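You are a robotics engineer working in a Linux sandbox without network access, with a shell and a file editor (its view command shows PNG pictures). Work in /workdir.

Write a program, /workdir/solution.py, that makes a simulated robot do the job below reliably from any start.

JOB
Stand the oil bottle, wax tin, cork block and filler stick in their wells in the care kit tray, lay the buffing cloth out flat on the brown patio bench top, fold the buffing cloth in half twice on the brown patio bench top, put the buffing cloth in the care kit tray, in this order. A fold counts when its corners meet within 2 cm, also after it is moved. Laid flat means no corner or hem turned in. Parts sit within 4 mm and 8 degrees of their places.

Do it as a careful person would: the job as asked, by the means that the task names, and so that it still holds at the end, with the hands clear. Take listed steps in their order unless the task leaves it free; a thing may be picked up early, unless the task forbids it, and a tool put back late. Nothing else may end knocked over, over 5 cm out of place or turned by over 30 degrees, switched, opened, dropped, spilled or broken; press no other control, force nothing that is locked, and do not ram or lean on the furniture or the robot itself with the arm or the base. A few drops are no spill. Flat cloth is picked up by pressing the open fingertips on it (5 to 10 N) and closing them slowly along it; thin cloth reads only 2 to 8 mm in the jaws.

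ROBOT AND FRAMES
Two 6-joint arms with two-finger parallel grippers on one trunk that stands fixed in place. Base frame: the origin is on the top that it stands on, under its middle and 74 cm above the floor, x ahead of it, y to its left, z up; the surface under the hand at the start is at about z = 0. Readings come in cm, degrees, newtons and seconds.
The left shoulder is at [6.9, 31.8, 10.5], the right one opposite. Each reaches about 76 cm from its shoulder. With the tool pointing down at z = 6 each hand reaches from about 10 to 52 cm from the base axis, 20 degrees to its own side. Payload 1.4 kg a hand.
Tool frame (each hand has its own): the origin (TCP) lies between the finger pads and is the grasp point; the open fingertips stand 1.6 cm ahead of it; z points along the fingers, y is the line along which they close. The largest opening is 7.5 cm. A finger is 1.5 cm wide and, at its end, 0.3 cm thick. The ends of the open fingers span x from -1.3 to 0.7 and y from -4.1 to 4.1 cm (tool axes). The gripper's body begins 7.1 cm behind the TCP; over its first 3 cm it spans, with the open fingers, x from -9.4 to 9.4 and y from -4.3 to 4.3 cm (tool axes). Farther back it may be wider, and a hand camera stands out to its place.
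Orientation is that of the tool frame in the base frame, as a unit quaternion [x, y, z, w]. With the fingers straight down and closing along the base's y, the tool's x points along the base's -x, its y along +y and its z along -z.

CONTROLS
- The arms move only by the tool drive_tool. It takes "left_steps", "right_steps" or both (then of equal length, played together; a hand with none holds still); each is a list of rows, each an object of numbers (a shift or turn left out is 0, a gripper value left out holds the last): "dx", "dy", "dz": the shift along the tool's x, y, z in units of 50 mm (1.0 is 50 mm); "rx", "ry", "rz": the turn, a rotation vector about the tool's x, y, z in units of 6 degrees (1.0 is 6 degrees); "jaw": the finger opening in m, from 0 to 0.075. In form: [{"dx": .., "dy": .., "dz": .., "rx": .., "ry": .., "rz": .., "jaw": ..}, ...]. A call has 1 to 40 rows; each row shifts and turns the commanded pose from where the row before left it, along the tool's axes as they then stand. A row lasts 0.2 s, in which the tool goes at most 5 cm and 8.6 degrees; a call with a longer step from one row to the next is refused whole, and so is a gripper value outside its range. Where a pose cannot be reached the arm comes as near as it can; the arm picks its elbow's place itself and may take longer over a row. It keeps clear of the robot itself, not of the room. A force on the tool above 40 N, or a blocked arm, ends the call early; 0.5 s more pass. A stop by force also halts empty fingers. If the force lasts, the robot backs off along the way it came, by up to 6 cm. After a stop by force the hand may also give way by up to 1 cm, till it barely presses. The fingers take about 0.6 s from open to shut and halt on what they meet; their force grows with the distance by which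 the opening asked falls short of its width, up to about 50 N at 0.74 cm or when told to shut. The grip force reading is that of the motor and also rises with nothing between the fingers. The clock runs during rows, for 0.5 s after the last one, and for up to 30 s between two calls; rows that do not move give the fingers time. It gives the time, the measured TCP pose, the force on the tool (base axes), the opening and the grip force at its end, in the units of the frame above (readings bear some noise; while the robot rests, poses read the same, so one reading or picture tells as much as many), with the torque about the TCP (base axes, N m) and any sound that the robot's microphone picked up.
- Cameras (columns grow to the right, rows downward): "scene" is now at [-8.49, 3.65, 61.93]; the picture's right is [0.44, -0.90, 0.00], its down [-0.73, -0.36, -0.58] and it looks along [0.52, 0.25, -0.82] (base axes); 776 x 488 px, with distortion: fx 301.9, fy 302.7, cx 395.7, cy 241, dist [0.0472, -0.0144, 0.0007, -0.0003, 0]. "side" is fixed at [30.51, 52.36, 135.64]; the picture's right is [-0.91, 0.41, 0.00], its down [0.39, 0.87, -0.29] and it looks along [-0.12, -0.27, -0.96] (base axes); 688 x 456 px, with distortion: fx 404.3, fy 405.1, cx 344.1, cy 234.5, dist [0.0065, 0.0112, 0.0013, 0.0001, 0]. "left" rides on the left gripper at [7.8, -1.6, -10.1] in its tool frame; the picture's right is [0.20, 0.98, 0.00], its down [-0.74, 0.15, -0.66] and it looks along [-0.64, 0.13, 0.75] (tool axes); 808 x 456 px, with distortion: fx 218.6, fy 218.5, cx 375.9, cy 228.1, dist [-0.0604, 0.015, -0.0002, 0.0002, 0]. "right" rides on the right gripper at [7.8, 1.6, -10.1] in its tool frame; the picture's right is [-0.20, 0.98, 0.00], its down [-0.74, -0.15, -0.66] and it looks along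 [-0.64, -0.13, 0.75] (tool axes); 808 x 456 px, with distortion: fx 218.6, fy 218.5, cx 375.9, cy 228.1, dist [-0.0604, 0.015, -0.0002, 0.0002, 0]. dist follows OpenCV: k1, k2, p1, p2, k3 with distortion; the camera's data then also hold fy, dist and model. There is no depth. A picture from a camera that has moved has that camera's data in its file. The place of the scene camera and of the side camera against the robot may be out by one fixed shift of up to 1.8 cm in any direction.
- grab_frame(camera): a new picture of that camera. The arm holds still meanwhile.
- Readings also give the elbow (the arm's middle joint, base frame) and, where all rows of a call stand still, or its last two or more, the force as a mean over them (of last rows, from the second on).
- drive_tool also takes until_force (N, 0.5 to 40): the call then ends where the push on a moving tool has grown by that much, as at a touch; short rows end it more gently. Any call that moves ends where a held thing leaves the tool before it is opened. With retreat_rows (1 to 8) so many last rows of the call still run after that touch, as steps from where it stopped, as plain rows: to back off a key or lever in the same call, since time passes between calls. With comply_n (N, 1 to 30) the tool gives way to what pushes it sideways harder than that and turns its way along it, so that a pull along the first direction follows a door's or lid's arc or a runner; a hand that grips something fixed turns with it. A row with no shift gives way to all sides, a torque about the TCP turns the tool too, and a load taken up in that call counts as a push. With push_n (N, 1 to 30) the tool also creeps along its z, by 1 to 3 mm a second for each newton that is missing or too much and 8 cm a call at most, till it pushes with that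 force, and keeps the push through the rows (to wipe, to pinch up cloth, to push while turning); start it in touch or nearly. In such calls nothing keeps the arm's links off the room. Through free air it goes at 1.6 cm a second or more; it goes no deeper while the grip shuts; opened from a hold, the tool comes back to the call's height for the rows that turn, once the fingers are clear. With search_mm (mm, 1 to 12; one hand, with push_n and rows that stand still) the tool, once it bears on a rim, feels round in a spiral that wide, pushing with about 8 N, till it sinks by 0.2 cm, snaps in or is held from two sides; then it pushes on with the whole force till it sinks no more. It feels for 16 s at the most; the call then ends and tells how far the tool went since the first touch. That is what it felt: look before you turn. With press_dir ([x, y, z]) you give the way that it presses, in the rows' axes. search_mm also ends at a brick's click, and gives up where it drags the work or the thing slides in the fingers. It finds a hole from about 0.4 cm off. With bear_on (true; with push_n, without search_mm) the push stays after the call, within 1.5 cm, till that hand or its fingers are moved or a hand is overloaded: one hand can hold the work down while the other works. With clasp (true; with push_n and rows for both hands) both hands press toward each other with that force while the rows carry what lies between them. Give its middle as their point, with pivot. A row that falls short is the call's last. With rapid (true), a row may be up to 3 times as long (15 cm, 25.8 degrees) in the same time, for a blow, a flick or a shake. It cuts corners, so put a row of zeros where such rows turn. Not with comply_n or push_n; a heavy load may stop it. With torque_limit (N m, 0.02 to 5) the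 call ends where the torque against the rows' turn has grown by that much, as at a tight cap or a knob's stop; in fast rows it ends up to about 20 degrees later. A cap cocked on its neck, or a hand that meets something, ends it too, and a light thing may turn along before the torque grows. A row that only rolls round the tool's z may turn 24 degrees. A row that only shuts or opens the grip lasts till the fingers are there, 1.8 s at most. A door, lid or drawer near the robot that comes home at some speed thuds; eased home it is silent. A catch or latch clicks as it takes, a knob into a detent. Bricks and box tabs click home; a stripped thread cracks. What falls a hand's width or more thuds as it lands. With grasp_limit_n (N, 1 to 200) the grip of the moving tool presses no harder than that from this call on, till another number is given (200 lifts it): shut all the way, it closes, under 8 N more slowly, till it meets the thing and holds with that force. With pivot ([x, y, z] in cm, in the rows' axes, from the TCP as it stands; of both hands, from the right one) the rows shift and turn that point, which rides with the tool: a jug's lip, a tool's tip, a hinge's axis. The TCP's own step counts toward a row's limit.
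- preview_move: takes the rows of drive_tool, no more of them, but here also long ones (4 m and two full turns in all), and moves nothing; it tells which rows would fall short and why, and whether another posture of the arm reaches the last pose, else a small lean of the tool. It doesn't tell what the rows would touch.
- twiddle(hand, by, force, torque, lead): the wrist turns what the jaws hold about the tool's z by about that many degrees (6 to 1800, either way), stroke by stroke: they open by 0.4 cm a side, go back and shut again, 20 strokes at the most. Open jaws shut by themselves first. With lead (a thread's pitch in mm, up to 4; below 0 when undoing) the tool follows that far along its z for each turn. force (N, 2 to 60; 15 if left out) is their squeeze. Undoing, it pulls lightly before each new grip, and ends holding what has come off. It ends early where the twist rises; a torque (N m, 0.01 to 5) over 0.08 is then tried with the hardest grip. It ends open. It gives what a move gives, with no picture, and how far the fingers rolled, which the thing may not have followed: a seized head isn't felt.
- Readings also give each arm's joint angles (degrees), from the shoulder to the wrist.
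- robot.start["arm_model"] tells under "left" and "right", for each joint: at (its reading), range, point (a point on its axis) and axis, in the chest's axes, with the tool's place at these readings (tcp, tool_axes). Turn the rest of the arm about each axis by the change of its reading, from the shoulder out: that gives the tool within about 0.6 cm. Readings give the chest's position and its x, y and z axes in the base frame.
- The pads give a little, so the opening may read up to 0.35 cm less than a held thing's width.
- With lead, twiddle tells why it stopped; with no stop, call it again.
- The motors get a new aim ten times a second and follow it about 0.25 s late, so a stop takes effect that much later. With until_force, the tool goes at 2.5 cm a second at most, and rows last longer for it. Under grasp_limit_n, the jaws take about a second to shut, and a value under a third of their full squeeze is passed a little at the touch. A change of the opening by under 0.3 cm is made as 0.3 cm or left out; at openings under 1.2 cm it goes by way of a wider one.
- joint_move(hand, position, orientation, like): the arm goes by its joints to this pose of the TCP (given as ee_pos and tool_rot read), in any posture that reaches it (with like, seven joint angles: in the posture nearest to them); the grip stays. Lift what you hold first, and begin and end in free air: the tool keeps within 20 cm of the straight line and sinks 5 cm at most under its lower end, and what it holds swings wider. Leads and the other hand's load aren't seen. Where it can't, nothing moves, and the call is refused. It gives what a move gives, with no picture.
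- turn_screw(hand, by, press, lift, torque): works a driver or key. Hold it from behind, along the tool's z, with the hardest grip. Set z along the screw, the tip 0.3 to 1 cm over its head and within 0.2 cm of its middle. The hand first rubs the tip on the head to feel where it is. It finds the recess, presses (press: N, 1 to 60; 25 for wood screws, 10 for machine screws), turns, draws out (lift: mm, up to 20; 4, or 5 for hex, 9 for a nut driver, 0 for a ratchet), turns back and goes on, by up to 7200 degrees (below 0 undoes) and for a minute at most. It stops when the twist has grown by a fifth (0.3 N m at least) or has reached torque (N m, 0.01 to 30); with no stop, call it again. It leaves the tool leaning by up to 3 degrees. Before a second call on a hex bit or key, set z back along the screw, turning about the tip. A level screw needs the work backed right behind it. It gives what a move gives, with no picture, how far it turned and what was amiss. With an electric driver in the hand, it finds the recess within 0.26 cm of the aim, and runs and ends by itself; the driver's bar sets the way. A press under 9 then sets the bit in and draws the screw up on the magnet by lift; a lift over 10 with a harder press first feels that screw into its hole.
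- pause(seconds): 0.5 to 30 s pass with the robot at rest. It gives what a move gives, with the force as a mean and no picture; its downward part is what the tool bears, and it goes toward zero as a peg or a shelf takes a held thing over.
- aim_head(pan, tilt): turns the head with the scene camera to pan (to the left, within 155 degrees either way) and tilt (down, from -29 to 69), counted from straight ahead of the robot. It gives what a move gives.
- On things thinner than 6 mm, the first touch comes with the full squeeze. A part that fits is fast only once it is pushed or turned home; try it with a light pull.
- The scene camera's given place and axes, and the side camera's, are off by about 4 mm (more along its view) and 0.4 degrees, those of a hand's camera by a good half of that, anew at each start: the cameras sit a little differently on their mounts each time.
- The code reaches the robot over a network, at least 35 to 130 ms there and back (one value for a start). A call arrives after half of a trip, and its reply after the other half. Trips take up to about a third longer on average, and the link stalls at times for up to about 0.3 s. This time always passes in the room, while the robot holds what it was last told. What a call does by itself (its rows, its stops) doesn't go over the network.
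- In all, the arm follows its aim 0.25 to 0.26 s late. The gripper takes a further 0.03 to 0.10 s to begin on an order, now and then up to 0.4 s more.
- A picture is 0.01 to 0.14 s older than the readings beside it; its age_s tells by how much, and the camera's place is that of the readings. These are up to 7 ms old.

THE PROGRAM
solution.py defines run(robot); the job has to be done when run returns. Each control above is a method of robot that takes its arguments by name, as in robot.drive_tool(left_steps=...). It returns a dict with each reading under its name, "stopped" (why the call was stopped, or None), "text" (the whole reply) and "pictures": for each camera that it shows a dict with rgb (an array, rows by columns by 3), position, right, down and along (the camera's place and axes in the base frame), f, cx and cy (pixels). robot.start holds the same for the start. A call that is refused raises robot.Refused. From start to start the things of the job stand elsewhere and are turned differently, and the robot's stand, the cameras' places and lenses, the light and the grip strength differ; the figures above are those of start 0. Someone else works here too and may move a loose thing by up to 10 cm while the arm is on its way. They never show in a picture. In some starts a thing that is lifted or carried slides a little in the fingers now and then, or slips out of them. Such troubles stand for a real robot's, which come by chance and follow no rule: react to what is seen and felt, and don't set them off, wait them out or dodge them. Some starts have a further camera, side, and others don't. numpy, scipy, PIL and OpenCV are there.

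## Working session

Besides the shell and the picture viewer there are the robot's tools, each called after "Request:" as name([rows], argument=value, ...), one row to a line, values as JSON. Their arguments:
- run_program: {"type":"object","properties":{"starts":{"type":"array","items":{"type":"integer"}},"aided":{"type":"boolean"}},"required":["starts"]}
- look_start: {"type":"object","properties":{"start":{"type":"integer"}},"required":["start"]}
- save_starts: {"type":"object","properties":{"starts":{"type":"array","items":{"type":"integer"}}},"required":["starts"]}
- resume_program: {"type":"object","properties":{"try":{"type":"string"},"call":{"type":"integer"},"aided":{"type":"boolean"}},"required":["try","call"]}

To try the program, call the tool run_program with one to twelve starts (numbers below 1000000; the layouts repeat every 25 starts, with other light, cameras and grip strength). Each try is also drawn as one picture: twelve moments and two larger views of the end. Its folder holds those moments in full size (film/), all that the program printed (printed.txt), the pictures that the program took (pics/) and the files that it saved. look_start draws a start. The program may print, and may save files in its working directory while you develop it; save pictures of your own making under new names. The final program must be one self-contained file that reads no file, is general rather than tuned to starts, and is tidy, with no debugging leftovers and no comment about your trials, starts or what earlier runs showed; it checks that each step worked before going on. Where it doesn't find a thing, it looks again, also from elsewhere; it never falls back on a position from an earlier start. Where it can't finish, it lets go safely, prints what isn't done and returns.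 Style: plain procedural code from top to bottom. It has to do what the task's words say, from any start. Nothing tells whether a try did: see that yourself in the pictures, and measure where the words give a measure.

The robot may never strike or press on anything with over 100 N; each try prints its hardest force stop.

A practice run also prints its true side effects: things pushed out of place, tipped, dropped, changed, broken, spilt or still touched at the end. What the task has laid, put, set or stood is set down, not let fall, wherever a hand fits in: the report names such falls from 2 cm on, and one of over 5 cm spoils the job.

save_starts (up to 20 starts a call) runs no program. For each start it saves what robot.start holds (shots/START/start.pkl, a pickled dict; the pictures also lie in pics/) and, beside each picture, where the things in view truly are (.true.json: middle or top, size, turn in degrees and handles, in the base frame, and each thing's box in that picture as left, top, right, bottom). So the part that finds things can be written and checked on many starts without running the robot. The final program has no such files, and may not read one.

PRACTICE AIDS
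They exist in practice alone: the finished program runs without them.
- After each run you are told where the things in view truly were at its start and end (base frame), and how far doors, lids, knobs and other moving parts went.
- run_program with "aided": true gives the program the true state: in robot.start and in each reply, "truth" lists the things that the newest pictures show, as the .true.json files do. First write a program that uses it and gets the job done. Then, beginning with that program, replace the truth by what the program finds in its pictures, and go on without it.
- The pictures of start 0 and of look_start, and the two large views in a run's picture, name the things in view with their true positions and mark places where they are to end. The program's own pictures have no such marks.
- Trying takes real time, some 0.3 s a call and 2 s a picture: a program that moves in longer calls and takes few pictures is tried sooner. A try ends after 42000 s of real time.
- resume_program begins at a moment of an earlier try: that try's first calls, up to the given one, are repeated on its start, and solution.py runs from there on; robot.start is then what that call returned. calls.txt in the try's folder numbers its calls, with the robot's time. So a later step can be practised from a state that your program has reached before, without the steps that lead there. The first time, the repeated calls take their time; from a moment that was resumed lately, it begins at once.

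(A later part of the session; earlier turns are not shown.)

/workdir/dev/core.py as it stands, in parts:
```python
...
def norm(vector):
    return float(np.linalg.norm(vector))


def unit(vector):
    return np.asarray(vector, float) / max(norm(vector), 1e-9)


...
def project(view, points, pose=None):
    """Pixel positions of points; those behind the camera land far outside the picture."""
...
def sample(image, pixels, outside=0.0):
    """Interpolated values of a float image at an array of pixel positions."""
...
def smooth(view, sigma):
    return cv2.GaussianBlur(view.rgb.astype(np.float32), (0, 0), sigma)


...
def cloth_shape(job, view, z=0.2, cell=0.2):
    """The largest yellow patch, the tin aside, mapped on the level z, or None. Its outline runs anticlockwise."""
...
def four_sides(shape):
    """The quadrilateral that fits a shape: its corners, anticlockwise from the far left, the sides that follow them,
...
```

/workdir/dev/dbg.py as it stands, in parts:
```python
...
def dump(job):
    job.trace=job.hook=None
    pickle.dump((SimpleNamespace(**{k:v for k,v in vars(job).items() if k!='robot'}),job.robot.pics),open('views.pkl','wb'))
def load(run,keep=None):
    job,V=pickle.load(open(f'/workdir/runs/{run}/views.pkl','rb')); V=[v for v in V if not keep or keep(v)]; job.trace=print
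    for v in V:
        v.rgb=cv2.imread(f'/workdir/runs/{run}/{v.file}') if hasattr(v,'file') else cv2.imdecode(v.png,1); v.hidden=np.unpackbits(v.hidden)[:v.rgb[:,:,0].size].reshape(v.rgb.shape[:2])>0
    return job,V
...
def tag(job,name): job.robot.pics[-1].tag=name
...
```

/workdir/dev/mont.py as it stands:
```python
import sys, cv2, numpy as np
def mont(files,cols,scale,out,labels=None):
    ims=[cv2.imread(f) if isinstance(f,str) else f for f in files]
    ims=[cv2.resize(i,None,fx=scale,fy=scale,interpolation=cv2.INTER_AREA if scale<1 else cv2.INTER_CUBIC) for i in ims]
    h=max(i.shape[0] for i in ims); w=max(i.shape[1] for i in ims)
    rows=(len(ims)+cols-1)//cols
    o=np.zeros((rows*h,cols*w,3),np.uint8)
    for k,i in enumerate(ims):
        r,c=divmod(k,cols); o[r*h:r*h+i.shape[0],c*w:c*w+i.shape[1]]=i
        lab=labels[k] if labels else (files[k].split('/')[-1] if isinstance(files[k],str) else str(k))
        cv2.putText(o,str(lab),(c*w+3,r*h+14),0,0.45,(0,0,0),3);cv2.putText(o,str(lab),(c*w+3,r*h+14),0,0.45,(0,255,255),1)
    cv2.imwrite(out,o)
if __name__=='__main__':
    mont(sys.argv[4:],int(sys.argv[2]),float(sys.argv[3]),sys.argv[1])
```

View /workdir/dev/m1.png

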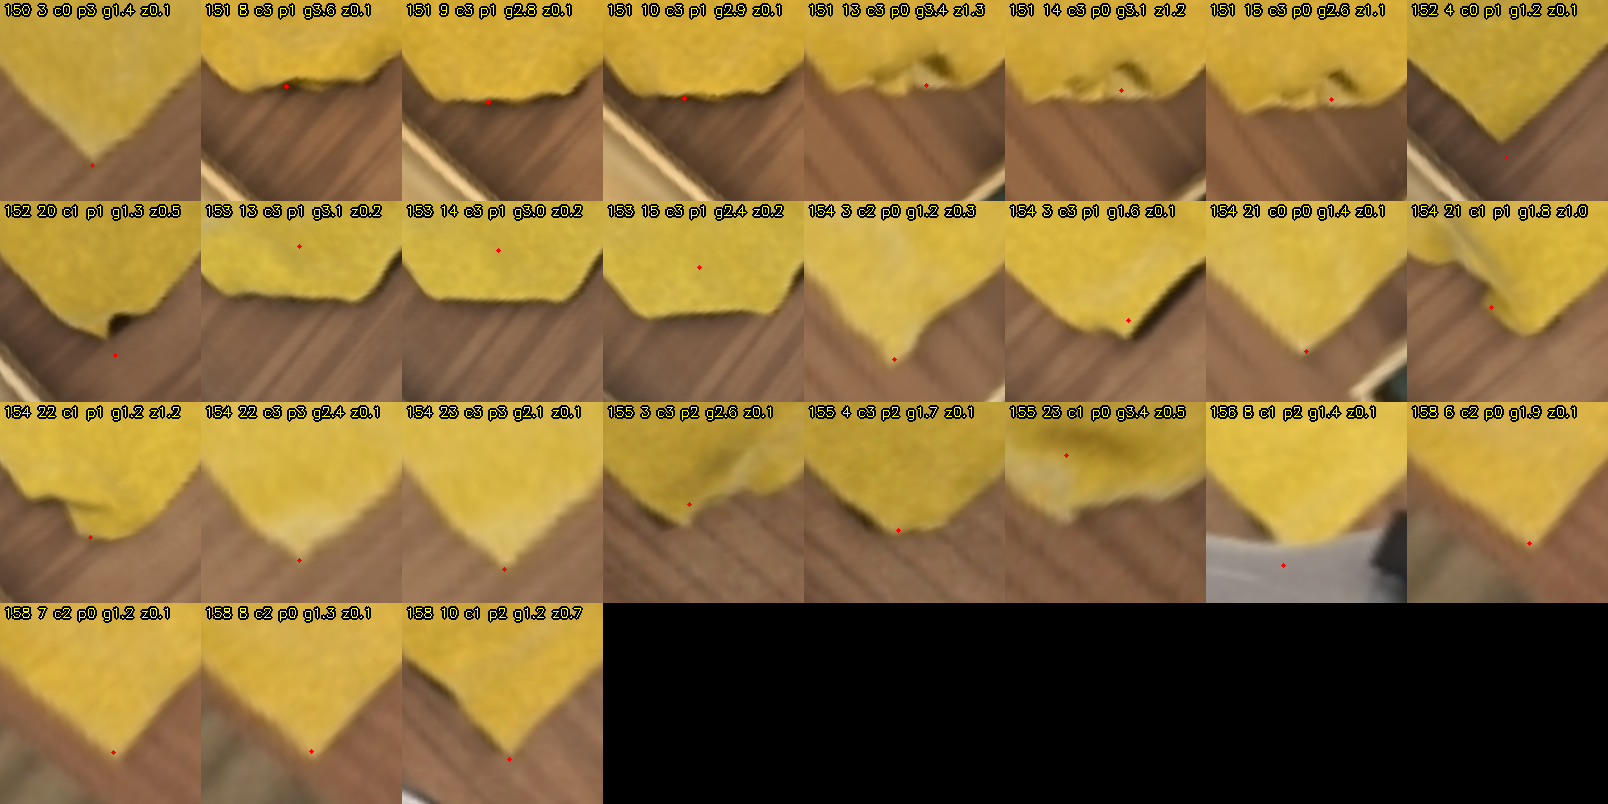

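```bash
cd /workdir/dev; cat src/50_looking.py | sed -n 1,115p; cat > t105.py <<'E'
import glob
from show import *
D=[]
for d in sorted(glob.glob('/workdir/runs/145_*')+glob.glob('/workdir/runs/11[57]_*')):
    run=d.split('/')[-1]
    try: job,V=load(run,lambda v:v.cam=='scene' and v.truth.get('buffing cloth',{}).get('lies_open',0)>=.9 and v.tag.startswith('flat'))
    except Exception as e: continue
    for v in V: v.hidden[:]=False; D.append((run,job,v))
    if V:
        v=V[-1]; C=np.array(v.truth['buffing cloth']['own_corners']); c=C.mean(0); f=smooth(v,.7); out=[]
        for p in list(C+(c-C)*.06)+[c,(30,-50,0),(68,-15,0),(job.tray[0]+(-5,0,.6))]:
            r,g,b=sample(f,project(v,np.array(p,float))[None])[0]; out.append(f'{(g-b)/(g+b+12):.2f}/{(g-b)/(abs(r-b)+6):.2f}')
        print(run,*out)
for run,job,v in D: job.trace=job.hook=None
pickle.dump(D,open('/tmp/flats.pkl','wb')); print(len(D))
E
python3 t105.py
```

```text
# --------------------------------------------------------------------------- looking and calibrating


def look(job, camera):
    """A new picture, with its camera's pose corrected by the calibration."""
    view = make_view(job.robot.grab_frame(camera=camera)["pictures"][camera])
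    if camera in HANDS:
        q = inverse(camera, compose(view.given, invert(job.mount[camera])))
        view.q = job.q[camera] = job.q[camera] if q is None else q
        view.pose = camera_pose(job, camera, view.q)
        hide_hand(view, job.mount[camera], width(job, camera))
    else:
        view.pose = view.given[0] + job.scene_error[:3], view.given[1] @ rot(job.scene_error[3:])
    return view


def look_towards(job, point):
    """A picture of the scene camera with the head turned to a point."""
    offset = at_height(point, 0) - job.head
    aim = np.array([heading(offset), min(65.0, math.degrees(math.atan2(-offset[2], norm(offset[:2]))))])
    if norm(aim - job.reading["head pan, tilt"]) > 4:
        note(job, job.robot.aim_head(pan=float(aim[0]), tilt=float(aim[1])))
    return look(job, "scene")


def calibrate_scene(job, view):
    """Correct the scene camera's pose by a view of it that has been fitted to the tray."""
    job.scene_error = np.r_[view.pose[0] - view.given[0], rotvec(view.given[1].T @ view.pose[1])]


def calibrate_arm(job, hand, match=None):
    """Fit the arm's errors to all its camera's sightings of the tray, this match being the newest."""
    if match:
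        keep = slice(None, None, 1 + len(match.points) // 70)
        lens = SimpleNamespace(focal=match.view.focal, centre=match.view.centre, dist=match.view.dist)
        job.sightings[hand].append((lens, match.view.q, place_points(job.tray, match.points[keep]),
                                    match.pixels[keep], match.across[keep]))
    home = np.array([0.0, 26.0, -16.0, -10.0, 0.0, 0.0])

    def misfit(errors):
        drift = true_pose(job, hand, home, errors)[0] - forward(hand, home)[0]
        return np.concatenate([errors / ERROR_SPREAD, drift / job.drift_spread] + [
            ((project(lens, points, camera_pose(job, hand, q, errors)) - pixels) * across).sum(1) / 1.2
            for lens, q, points, pixels, across in job.sightings[hand]])

    job.errors[hand] = least_squares(misfit, job.errors[hand], loss="soft_l1", f_scale=2, max_nfev=12).x
    return true_pose(job, hand, home)[0] - forward(hand, home)[0]


def sight_tray(job, hand):
    """Take a picture with a hand's camera and, if it shows the tray well, learn from it."""
    view = look(job, hand)
    expected = view.pose
    if not job.sightings[hand]:
        aim_at_rack(view, job.tray, 45, range(-9, 10, 3))
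    match = fit_to_tray(view, job.tray)
    if match and len(match.points) > 150:
        calibrate_arm(job, hand, match)
    else:
        view.pose, match = expected, None
    return view, match


def calibrate(job):
    """Find the tray, and learn from views of it how far the arms' and cameras' readings are out."""
    for point in ((38, 8), (35, -25), (30, 40), (38, 8)):
        view = look_towards(job, point)
        job.tray = spot_tray(view)
        if job.tray:
            break
    else:
        raise Trouble("the tray isn't in sight")
    for hand in HANDS:
        for offset, pitch, side, roll in CALIBRATION_VIEWS[hand]:
            point = job.tray[0] + offset
            pose = point, rot_z(bearing(hand, point)) @ rot_y(-pitch) @ rot_x(side) @ rot_z(roll) @ DOWN
            if reachable(job, hand, pose):
                travel(job, {hand: pose})
                note(job, job.robot.pause(seconds=0.5))
                sight_tray(job, hand)
        park(job, [hand])
        if len(job.sightings[hand]) < 3:
            raise Trouble(f"the {hand} hand's camera doesn't find the tray")
        if hand == "left":
            shift = at_height(calibrate_arm(job, hand), 0)
            job.tray, job.drift_spread = (job.tray[0] - shift, job.tray[1]), 0.25
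            job.sightings[hand] = [(lens, q, points - shift, *rest) for lens, q, points, *rest in job.sightings[hand]]
            job.errors[hand][6:9] -= shift
            view.pose = view.pose[0] - shift, view.pose[1]
            fit_to_tray(view, job.tray, (0.4, 0.5), (4, 3, 2))
            calibrate_scene(job, view)


def begin(robot):
    """The job's state, as the start gives it."""
    start = robot.start
    job = SimpleNamespace(
        robot=robot, q={}, command={hand: read_pose(start, hand) for hand in HANDS}, tray=None, places={}, failed_spots=[],
        head=np.array(start["pictures"]["scene"]["position"], float), scene_error=np.zeros(6), drift_spread=3.0,
        errors={hand: np.zeros(15) for hand in HANDS}, sightings={hand: [] for hand in HANDS},
        aim=dict.fromkeys(HANDS, np.zeros(3)),
        load=dict.fromkeys(HANDS, np.zeros((0, 3))),
        mount={hand: compose(invert(read_pose(start, hand)), given_pose(start["pictures"][hand])) for hand in HANDS})
    note(job, start)
    return job


def rise_clear(job):
    """Take both hands straight up, then to their rests."""
    routes = {}
    for hand in HANDS:
        position, axes = tool(job, hand)
        routes[hand] = [within_reach(job, hand, (position + rise * UP, axes)) for rise in (2, 5, 8, 12)]
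    glide(job, routes)
    follow(job, joint_paths(job, {hand: [rest_pose(job, hand)] for hand in HANDS}))
115_start125 0.44/0.75 0.49/0.75 0.44/0.74 0.35/0.73 0.44/0.73 0.13/0.40 0.12/0.52 0.15/0.60
115_start126 0.37/0.68 0.40/0.69 0.47/0.70 0.40/0.68 0.48/0.71 0.13/0.36 0.13/0.49 0.13/0.55
115_start127 0.30/0.69 0.34/0.71 0.32/0.66 0.42/0.71 0.40/0.71 0.12/0.38 0.09/0.43 0.11/0.57
115_start128 0.37/0.72 0.46/0.73 0.41/0.72 0.44/0.60 0.43/0.73 0.14/0.39 0.13/0.52 0.15/0.59
115_start129 0.40/0.66 0.48/0.67 0.46/0.67 0.40/0.66 0.46/0.67 0.16/0.38 0.15/0.47 0.16/0.53
115_start130 0.31/0.67 0.34/0.67 0.48/0.70 0.44/0.69 0.41/0.69 0.13/0.36 0.12/0.47 0.13/0.55
115_start132 0.36/0.70 0.45/0.72 0.39/0.69 0.40/0.71 0.40/0.71 0.14/0.39 0.12/0.49 0.14/0.57
115_start134 0.47/0.72 0.39/0.71 0.34/0.70 0.45/0.71 0.43/0.72 0.13/0.39 0.13/0.54 0.14/0.55
115_start135 0.38/0.65 0.36/0.66 0.35/0.66 0.46/0.68 0.47/0.68 0.13/0.38 0.17/0.51 0.16/0.56
117_start138 0.40/0.70 0.41/0.69 0.47/0.71 0.38/0.67 0.42/0.72 0.15/0.39 0.14/0.49 0.13/0.68
117_start139 0.42/0.72 0.46/0.73 0.40/0.73 0.40/0.73 0.44/0.74 0.13/0.42 0.12/0.55 0.14/0.65
117_start140 0.38/0.70 0.38/0.70 0.50/0.71 0.45/0.71 0.45/0.72 0.14/0.38 0.13/0.52 0.15/0.60
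117_start141 0.38/0.68 0.42/0.70 0.43/0.67 0.33/0.60 0.47/0.71 0.15/0.38 0.14/0.49 0.15/0.61
117_start142 0.47/0.71 0.38/0.70 0.32/0.69 0.46/0.71 0.45/0.72 0.13/0.37 0.12/0.49 0.13/0.58
117_start143 0.40/0.70 0.47/0.72 0.39/0.70 0.37/0.70 0.45/0.72 0.14/0.36 0.12/0.52 0.14/0.57
117_start145 0.33/0.71 0.38/0.71 0.46/0.73 0.40/0.71 0.39/0.71 0.13/0.36 0.12/0.53 0.13/0.57
117_start146 0.29/0.70 0.47/0.73 0.39/0.73 0.33/0.72 0.44/0.74 0.13/0.38 0.12/0.52 0.12/0.59
117_start147 0.48/0.69 0.49/0.71 0.41/0.68 0.49/0.71 0.49/0.70 0.16/0.39 0.16/0.52 0.15/0.57
117_start148 0.45/0.71 0.36/0.73 0.42/0.73 0.40/0.72 0.43/0.73 0.14/0.40 0.12/0.53 0.13/0.61
145_start150 0.39/0.71 0.45/0.72 0.49/0.72 0.44/0.71 0.47/0.72 0.15/0.40 0.14/0.54 0.16/0.58
145_start151 0.45/0.70 0.48/0.71 0.51/0.71 0.39/0.67 0.35/0.68 0.17/0.41 0.16/0.52 0.17/0.59
145_start152 0.37/0.72 0.44/0.56 0.36/0.69 0.32/0.71 0.48/0.73 0.13/0.38 0.11/0.51 0.13/0.57
145_start153 0.34/0.75 0.33/0.75 0.41/0.75 0.44/0.75 0.26/0.72 0.13/0.40 0.12/0.58 0.13/0.64
145_start154 0.39/0.74 0.46/0.74 0.43/0.74 0.29/0.71 0.45/0.75 0.13/0.40 0.13/0.54 0.13/0.63
145_start155 0.47/0.72 0.49/0.69 0.41/0.72 0.40/0.70 0.44/0.72 0.13/0.38 0.14/0.55 0.14/0.58
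145_start156 0.36/0.74 0.35/0.73 0.44/0.74 0.37/0.73 0.44/0.75 0.13/0.41 0.12/0.55 0.14/0.62
145_start157 0.38/0.73 0.34/0.72 0.40/0.72 0.45/0.74 0.41/0.73 0.13/0.39 0.11/0.53 0.14/0.58
145_start158 0.33/0.68 0.38/0.69 0.47/0.70 0.35/0.68 0.42/0.69 0.14/0.38 0.11/0.45 0.15/0.54
110
```

```bash
cd /workdir/dev; cat > t106.py <<'E'
from show import *
D=pickle.load(open('/tmp/flats.pkl','rb'))
old=core.yellowness
def mk(k,t):
    def y(view):
        r,g,b=cv2.split(smooth(view,.7)); return np.clip((g-b-k*(r-b))/(g+b+12)/(2*t),0,1)*(r>.9*g)
    return y
def sh(P):
    P=P[:,:2]; u=unit(P[0]+P[1]-P[2]-P[3]); return ((P[0]-P[1])@u+(P[3]-P[2])@u)/2
for name,f in (('old',old),('.39/.08',mk(.39,.08)),('.39/.07',mk(.39,.07)),('.45/.06',mk(.45,.06))):
    core.yellowness=f; E=[];P=[];G=[];cov=[]
    for run,job,v in D:
        v.hidden[:]=False; s=cloth_shape(job,v); q=four_sides(s); C=np.array(v.truth['buffing cloth']['own_corners'])
        d=np.linalg.norm(C-np.roll(C,1,0),axis=1)
        if d.min()<33.7 or q.sides.min()<30 or q.sides.max()>39: continue
        T=C[[np.argmin(np.linalg.norm(C[:,:2]-c,axis=1)) for c in q.corners]]
        out=[s.points[np.argmax(s.points@unit(c-s.middle))] for c in q.corners]; out=np.array(out)
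        E.append((sh(q.corners)-sh(T),sh(out)-sh(T))); P.append(out-T[:,:2]); G.append(q.gaps); cov.append(s.cover-v.truth['buffing cloth']['lies_open'])
    print(name,len(E),'shear',np.mean(E,0),np.std(E,0),'tips',np.mean(P,0).ravel(),np.std(P,0).ravel(),'gaps',np.percentile(G,[50,90,100]),'cover',np.mean(cov).round(3),np.std(cov).round(3))
E
python3 t106.py
```

```text
old 49 shear [ 0.27 -0.06] [0.79 0.5 ] tips [ 0.02 -0.46  0.62 -0.2   0.81  0.24 -0.17  0.39] [0.71 0.35 0.46 0.25 0.39 0.36 0.56 0.54] gaps [0.43 0.91 1.66] cover 0.017 0.01
.39/.08 49 shear [ 0.15 -0.14] [0.72 0.39] tips [ 0.54 -0.17  0.47 -0.04  0.5   0.04  0.53 -0.11] [0.57 0.35 0.43 0.26 0.38 0.32 0.42 0.35] gaps [0.41 0.76 1.79] cover 0.06 0.007
.39/.07 49 shear [ 0.16 -0.16] [0.71 0.37] tips [ 0.63 -0.13  0.43  0.    0.51 -0.04  0.61 -0.18] [0.58 0.32 0.45 0.27 0.38 0.34 0.42 0.37] gaps [0.41 0.76 1.79] cover 0.066 0.007
.45/.06 49 shear [ 0.13 -0.15] [0.75 0.38] tips [ 0.51 -0.21  0.49 -0.06  0.55  0.03  0.51 -0.07] [0.58 0.3  0.42 0.26 0.39 0.33 0.41 0.35] gaps [0.4  0.75 1.8 ] cover 0.056 0.007
```

```bash
cd /workdir && wc -l dev/src/* && cat dev/src/70_cloth.py dev/src/72_pinch.py
```

```text
    68 dev/src/00_head.py
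   247 dev/src/10_geometry.py
    83 dev/src/20_hand.py
   157 dev/src/30_tray.py
   260 dev/src/40_motion.py
   115 dev/src/50_looking.py
   172 dev/src/60_part_sight.py
    91 dev/src/62_parts.py
   223 dev/src/64_stand.py
   144 dev/src/70_cloth.py
   161 dev/src/72_pinch.py
   171 dev/src/74_flatten.py
   221 dev/src/76_fold.py
    19 dev/src/90_run.py
  2132 total
# --------------------------------------------------------------------------- seeing the cloth


def yellowness(view):
    """Near 1 on the cloth, near 0 on wood and on white."""
    r, g, b = cv2.split(smooth(view, 0.7))
    return np.clip(((g - b) / (g + b + 12) - 0.2) / 0.24, 0, 1) * np.clip((g / (r + 3) - 0.56) / 0.08, 0, 1)


def cloth_hue(view):
    """Like yellowness, but for close views, in which the cloth turns pale where it is seen at a slant."""
    r, g, b = cv2.split(smooth(view, 0.7))
    hue, sure = (g - b) / (np.abs(r - b) + 6), yellowness(view) > 0.9
    return np.clip(1 + (hue - (np.median(hue[sure]) if sure.any() else 0.7)) / 0.24, 0, 1) * (g - b > 0.14 * (g + b))


def cloth_shape(job, view, z=0.2, cell=0.2):
    """The largest yellow patch, the tin aside, mapped on the level z, or None. Its outline runs anticlockwise."""
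    tin = PARTS[1]
    hide_part(view, tin, seat_pose(job, tin))
    ground = grid_points((-25, 75), (-75, 100), cell, z)
    mask = sample(yellowness(view) * ~view.hidden, project(view, ground)) > 0.5
    mask = cv2.morphologyEx(mask.astype(np.uint8), cv2.MORPH_OPEN, np.ones((3, 3)))
    mask = cv2.morphologyEx(mask, cv2.MORPH_CLOSE, np.ones((5, 5)))
    contour = max(cv2.findContours(mask, cv2.RETR_EXTERNAL, cv2.CHAIN_APPROX_NONE)[0], key=cv2.contourArea, default=None)
    if contour is None or cv2.contourArea(contour) * cell ** 2 < 40:
        return None
    mask = cv2.drawContours(np.zeros_like(mask), [contour], 0, 1, -1)
    points = ground[mask > 0][:, :2]
    return SimpleNamespace(outline=ground[contour[:, 0, 1], contour[:, 0, 0], :2], points=points, middle=points.mean(0),
                           cover=len(points) * (cell / CLOTH_SIDE) ** 2, cell=cell, origin=ground[0, 0, :2], level=z,
                           depth=cv2.distanceTransform(mask, cv2.DIST_L2, 5) * cell)


def depth_in(shape, points):
    """How far points lie inside the shape's outline."""
    return sample(shape.depth, ((points - shape.origin) / shape.cell)[..., ::-1])


def see_cloth(job):
    """Get the arms out of the way and look for the cloth: on the bench first, then to the sides."""
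    park(job)
    shape = cloth_shape(job, look_towards(job, (36, -18)))
    if shape and shape.middle[1] < 25:
        return shape
    travel(job, {"left": rest_pose(job, "left", 0)})
    for place in ((10, 60), (30, 40), (30, -45)):
        shape = cloth_shape(job, look_towards(job, place))
        if shape:
            return shape
    raise Trouble("the cloth isn't in sight")


def bench_edge(job):
    """The x at which the reddish bench top ends ahead of the robot."""
    park(job)
    view, ground = look_towards(job, (36, -18)), grid_points((45, 75), (-36, -6), 0.25)
    r, g, _ = cv2.split(smooth(view, 1.0))
    redness = np.median(sample(np.log((r + 3) / (g + 3)), project(view, ground)), axis=1)
    return ground[4 + np.argmax(redness[:-8] - redness[8:]), 0, 0]


def hem_pixels(view, yellow, points, normals, reach):
    """Which of these points of an outline have the cloth's edge within reach along their normals, and the edge's pixels."""
    pixels = project(view, points[:, None] + np.linspace(-reach, reach, 41)[:, None] * normals[:, None])
    inside = sample(yellow, pixels) > 0.5
    found = visible(view, pixels).all(1) & inside[:, :2].all(1) & ~inside[:, -2:].any(1)
    return found, project(view, points + ((inside.mean(1) - 0.5) * 2 * reach)[:, None] * normals)[found]


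def aim_by_cloth(job, hand, shape):
    """Correct where the fingertips are reckoned to be, by the cloth's outline in the hand's picture."""
    job.errors[hand][6:9] -= job.aim[hand]
    job.aim[hand] = np.zeros(3)
    view, tip = look(job, hand), tip_of(tool(job, hand))
    reckoned, yellow, change = view.pose, cloth_hue(view), np.zeros(6)
    along = np.roll(shape.outline, -4, 0) - np.roll(shape.outline, 4, 0)
    normals = np.c_[along[:, 1], -along[:, 0], np.zeros(len(along))] / (np.linalg.norm(along, axis=1)[:, None] + 1e-9)
    points = np.c_[shape.outline, np.full(len(along), shape.level)]
    near = np.flatnonzero(np.linalg.norm(points - tip, axis=1) < 27)[::4]
    for reach in (2.4, 1.4, 1.0):
        found, pixels = hem_pixels(view, yellow, points[near], normals[near], reach)
        if found.sum() < 8:
            return
        seen, facing = points[near[found]], normals[near[found]]

        def misfit(change):
            view.pose = nudge(reckoned, change)
            off = ((on_plane(view, pixels, shape.level) - seen) * facing).sum(1)
            return np.r_[off / (0.15 + np.linalg.norm(seen - tip, axis=1) / 70), change / (0.5, 0.5, 0.2, 0.3, 0.3, 0.5)]

        change = least_squares(misfit, change, loss="soft_l1", max_nfev=15).x
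        view.pose = nudge(reckoned, change)
    job.aim[hand] = at_height(compose(view.pose, compose(invert(reckoned), (tip, np.eye(3))))[0] - tip, 0)
    job.errors[hand][6:9] += job.aim[hand]
    job.trace("aim", hand, job.aim[hand], change[2:], found.sum(), round(np.median(np.abs(misfit(change))), 1))


def cloth_reach(job, hand, line):
    """How far the cloth reaches to the left and to the right of a line through the fingertips, by the hand's camera."""
    view, frame = look(job, hand), (at_height(tip_of(tool(job, hand)), 0.2), rot_z(line))
    band, yellow = grid_points((0, 4), (8, 23), 0.1) * (1 if hand == "left" else -1, 1, 1), cloth_hue(view)
    inside = [sample(yellow, project(view, place_points(frame, band * (1, side, 1)))) > 0.5 for side in (1, -1)]
    return [8 + 0.1 * np.median(np.cumprod(rows | np.roll(rows, -6, 1) & (np.arange(rows.shape[1]) < 140), 1).sum(1)) for rows in inside]


def sharp_corners(outline, most=125):
    """Indices of the points where an outline turns a corner of at most so many degrees."""
    ahead, behind = np.roll(outline, -18, 0) - outline, np.roll(outline, 18, 0) - outline
    angles = np.degrees(np.arctan2(ahead[:, 0] * behind[:, 1] - ahead[:, 1] * behind[:, 0], (ahead * behind).sum(1))) % 360
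    angles += np.arange(len(angles)) * 1e-6
    least = np.min([np.roll(angles, shift) for shift in range(-15, 16)], axis=0)
    return np.flatnonzero((angles == least) & (angles < most))


def stretches(outline, corners, first, way):
    """Stretches of an outline from one of its corners, one way round: where each ends, how far it bows, and if at a corner."""
    order = (first + way * np.arange(len(outline) // 2)) % len(outline)
    points = outline[order] - outline[first]
    lengths = np.linalg.norm(points, axis=1) + 1e-9
    inward = way * np.tril(points[:, None, 0] * points[:, 1] - points[:, None, 1] * points[:, 0]) / lengths[:, None]
    bows = np.maximum(-inward, inward / 2).max(1)
    ends = {*np.flatnonzero(np.isin(order, corners)), *(np.argmax(lengths > length) for length in (21, 24.5, 28, 31.5))}
    return [(outline[order[end]], bows[end], order[end] in corners) for end in ends if 19 < lengths[end] < CLOTH_SIDE + 3]


def four_sides(shape):
    """The quadrilateral that fits a shape: its corners, anticlockwise from the far left, the sides that follow them,
    and how much cloth is missing at each corner."""
    centre, size, angle = cv2.minAreaRect(shape.outline.astype(np.float32))
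    corners = cv2.boxPoints((centre, size, angle)).astype(float)
    turn = wrap(angle, 90)
    corners = corners[np.argsort([(heading(corner - centre) - turn) % 360 for corner in corners])]
    for band in (4.0, 2.0, 1.2):
        lines = []
        for a, b in zip(corners, np.roll(corners, -1, 0)):
            along, out = (shape.outline - a) @ unit(b - a) / norm(b - a), (shape.outline - a) @ direction(heading(b - a) - 90)
            points = shape.outline[(np.abs(along - 0.5) < 0.42) & (np.abs(out) < band)]
            dx, dy, x, y = cv2.fitLine(np.r_[points, [a, b]].astype(np.float32), cv2.DIST_L1, 0, 0.01, 0.01).ravel()
            lines.append((-dy, dx, dy * x - dx * y))
        crossings = np.cross(np.roll(lines, 1, 0), lines)
        corners = crossings[:, :2] / crossings[:, 2:]
    gaps = np.linalg.norm(shape.points - corners[:, None], axis=-1).min(1)
    return SimpleNamespace(corners=corners, sides=np.linalg.norm(np.roll(corners, -1, 0) - corners, axis=1), gaps=gaps)
# --------------------------------------------------------------------------- pinching the cloth


def pinch_pose(job, hand, point, yaw, room=1.2):
    """The most upright clear pose with level fingertips on a point and the tool turned to a heading, or None."""
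    level = float(ground_level(job, at_height(point, 0)))
    for pitch in sorted(range(-36, 41, 4), key=lambda pitch: abs(pitch - 1)):
        poses = [tip_pose(at_height(point, level + z), attitude(yaw, pitch)) for z in (0, 4)]
        if all(joints_for(job, hand, pose, 6) is not None for pose in poses) and clearance(job, hand, poses, 5).min() > room:
            return poses[0]
    return None


def pinch_near(job, hand, shape, target, yaw, margin, skews):
    """The cost and pose of the best pinch near a point of the outline, with both fingertips well on the cloth.

    skews gives the cost of each turn of the tool away from the heading yaw.
    """
    points = shape.points[np.linalg.norm(shape.points - target, axis=1) < 8]
    options = []
    for skew, cost in skews.items():
        across = direction(yaw + skew + 90) * PINCH_OPENING / 2
        fits = np.min([depth_in(shape, points + side * across) for side in (-1, 0, 1)], axis=0) > margin
        if fits.any():
            point = points[np.argmin(np.linalg.norm(points - target, axis=1) + 100 * ~fits)]
            pose = pinch_pose(job, hand, point, yaw + skew)
            if pose:
                failures = sum(norm(point - spot) < 2.5 for spot in job.failed_spots)
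                options.append((cost + norm(point - target) + 5 * (1 + pose[1][2, 2]) + 4 * failures, pose))
    return min(options, key=lambda option: option[0], default=(math.inf, None))


def yaw_of(pose):
    return wrap(heading(pose[1][:, 1]) - 90)


def press(job, spots, forces, heights=(1.2, 0.7, 0.3, 0.1), shares=(0.2, 0.5, 0.8, 1)):
    """Bring the fingertips down at these poses and bear down with growing shares of these forces."""
    follow(job, {hand: [must_reach(job, hand, above(pose, z)) for z in (*heights, *[0.1] * len(shares))] for hand, pose in spots.items()},
           forces={hand: np.r_[np.zeros(len(heights)), shares] * forces[hand] for hand in spots})


def shut_along(job, spots, forces, opening, pressed=True, squeeze=200):
    """Close the pressed fingertips slowly to an opening; should a call be stopped, press again and go on."""
    for _ in range(8):
        try:
            if not pressed:
                press(job, spots, forces, (), (0.6, 1))
            steps = 1 + int(max(width(job, hand) - opening for hand in spots) / 0.45)
            return set_jaws(job, {hand: np.linspace(width(job, hand), opening, steps + 1)[1:] if opening else [0] * 3
                                  for hand in spots}, grasp_limit_n=squeeze)
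        except Trouble:
            pressed = False


def pinch(job, spots, forces, gathered=1.3, squeeze=200):
    """Press the open fingertips on the cloth at these poses and close them along it, easing off for the last squeeze."""
    press(job, spots, forces)
    shut_along(job, spots, forces, gathered)
    shut_along(job, spots, dict.fromkeys(spots, 4.0), 0, False, squeeze)


def holds_cloth(job, hand):
    return 0.185 < width(job, hand) < 3


def check_grips(job):
    if not all(holds_cloth(job, hand) for hand in HANDS):
        raise Trouble("the cloth has slipped from the fingers")


def let_go(job, hands, opening=PINCH_OPENING, rise=6.0):
    """Open the fingers and lift them off the cloth."""
    set_jaws(job, {hand: [opening] for hand in hands})
    carry(job, {hand: [tip_of(tool(job, hand)) + rise * UP] for hand in hands}, step=2)


def stroke(job, spots, shifts, jaws=None, force=3.0, rise=6.0):
    """Press the fingertips lightly on the cloth at these poses and slide them along the bench."""
    paths = {}
    for hand, pose in spots.items():
        poses = [pose] + [nearest_pose(job, hand, tip_of(pose) + at_height(share * shifts[hand], 0.1), pose[1], job.q[hand])
                          for share in np.linspace(0.2, 1, 5)]
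        last = np.argmin(np.r_[clearance(job, hand, poses[1:], PINCH_OPENING + 0.5), 0] > 0.9)
        paths[hand] = [must_reach(job, hand, poses[min(k, last)]) for k in range(1, 6)]
    follow(job, paths, jaws, dict.fromkeys(paths, [force] * 5))
    carry(job, {hand: [tip_of(tool(job, hand)) + rise * UP] for hand in spots}, step=2)


def hover(job, shape, spots, opening):
    """Take the hands over poses on the cloth, and let their cameras correct their aim by its shape, if that is given."""
    travel(job, {hand: above(pose, 4) for hand, pose in spots.items()}, dict.fromkeys(spots, opening))
    if shape:
        note(job, job.robot.pause(seconds=0.5))
        for hand in spots:
            aim_by_cloth(job, hand, shape)


def take(job, shape, spots, aim=True):
    """Pinch the cloth at these poses; a hand that comes up empty tries again a little further in."""
    job.failed_spots += [tip_of(pose)[:2] for pose in spots.values()]
    hover(job, shape if aim else None, spots, PINCH_OPENING)
    for attempt in range(1, 4):
        come_to(job, {hand: above(pose, 1.6) for hand, pose in spots.items()})
        pinch(job, spots, dict.fromkeys(spots, 7.0))
        spots = {hand: (pose[0] + at_height(0.6 * unit(shape.middle - tip_of(pose)[:2]), 0), pose[1])
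                 for hand, pose in spots.items() if not holds_cloth(job, hand)}
        if not spots:
            return
        let_go(job, spots, PINCH_OPENING + 0.4 * attempt, 3.5)
    raise Trouble("the fingers don't get hold of the cloth")


def landing_pose(job, hand, point, yaw):
    """A clear pose with level fingertips on a point, turned from this heading by as little as the arm needs."""
    for turn in sorted(range(-112, 113, 8), key=abs):
        pose = pinch_pose(job, hand, point, yaw + turn, 1.5)
        if pose:
            return pose
    raise Trouble(f"the {hand} hand can't get down at {np.round(point, 1)}")


def lay_start(landing, way, height, swing=0.0):
    """Where the fingertips wait before they lay the cloth along a way that ends at the landing pose."""
    return tip_of(landing) + at_height(swing * unit(way) - way, height + swing / 4)


def draw_down(job, landings, way, height, swing=0.0, profile=SWOOP):
    """Draw the hanging cloth down along the bench; a swing back first makes its lower edge land further behind."""
    shares, levels = np.array(profile)
    curve = np.c_[np.outer(shares - 1, way), np.maximum(levels * height, 1.5)]
    lengths = np.r_[0, np.cumsum(np.linalg.norm(np.diff(curve, axis=0), axis=1))]
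    marks = np.r_[np.arange(0 if swing else 2, lengths[-1] - 4, 3.9), lengths[-1] - np.array([3.5, 1.6, 0.5, 0])]
    offsets = [at_height(share * swing * unit(way) - way, height + swing / 4) for share in (0.62, 0.24) if swing]
    offsets += list(np.array([np.interp(marks, lengths, values) for values in curve.T]).T)
    paths = {}
    for hand, landing in landings.items():
        start, paths[hand] = tool(job, hand), [job.q[hand]]
        for offset, share in zip(offsets, np.clip((np.arange(len(offsets)) - 1) / (len(offsets) - 4), 0, 1)):
            pose = nearest_pose(job, hand, tip_of(landing) + offset, blend(start, landing, share)[1], paths[hand][-1])
            paths[hand].append(must_reach(job, hand, pose))
    follow(job, {hand: path[1:] for hand, path in paths.items()})


def put_cloth_down(job):
    """After a mishap, lower what the hands may still hold, beside the tray or where they are, and get them clear."""
    for _ in range(4):
        tips = {hand: tip_of(tool(job, hand)) for hand in HANDS}
        high = {hand: tip for hand, tip in tips.items() if width(job, hand) < 3 and tip[2] > 6}
        try:
            if high:
                middle = np.mean(list(high.values()), axis=0)
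                shift = at_height((36, -20) if len(high) == 2 or "right" in high else (30, left_lane(job) - 8), middle[2]) - middle
                shift *= middle[1] < 40
                carry(job, {hand: [tip + shift, at_height(tip + shift, 4)] for hand, tip in high.items()},
                      {hand: attitude(bearing(hand, tip + shift), 20) for hand, tip in high.items()})
            low = [hand for hand in HANDS if width(job, hand) < 3 or tip_of(tool(job, hand))[2] < 3]
            return let_go(job, low) if low else None
        except Trouble:
            pass
    set_jaws(job, {hand: [PINCH_OPENING] for hand in HANDS})
```

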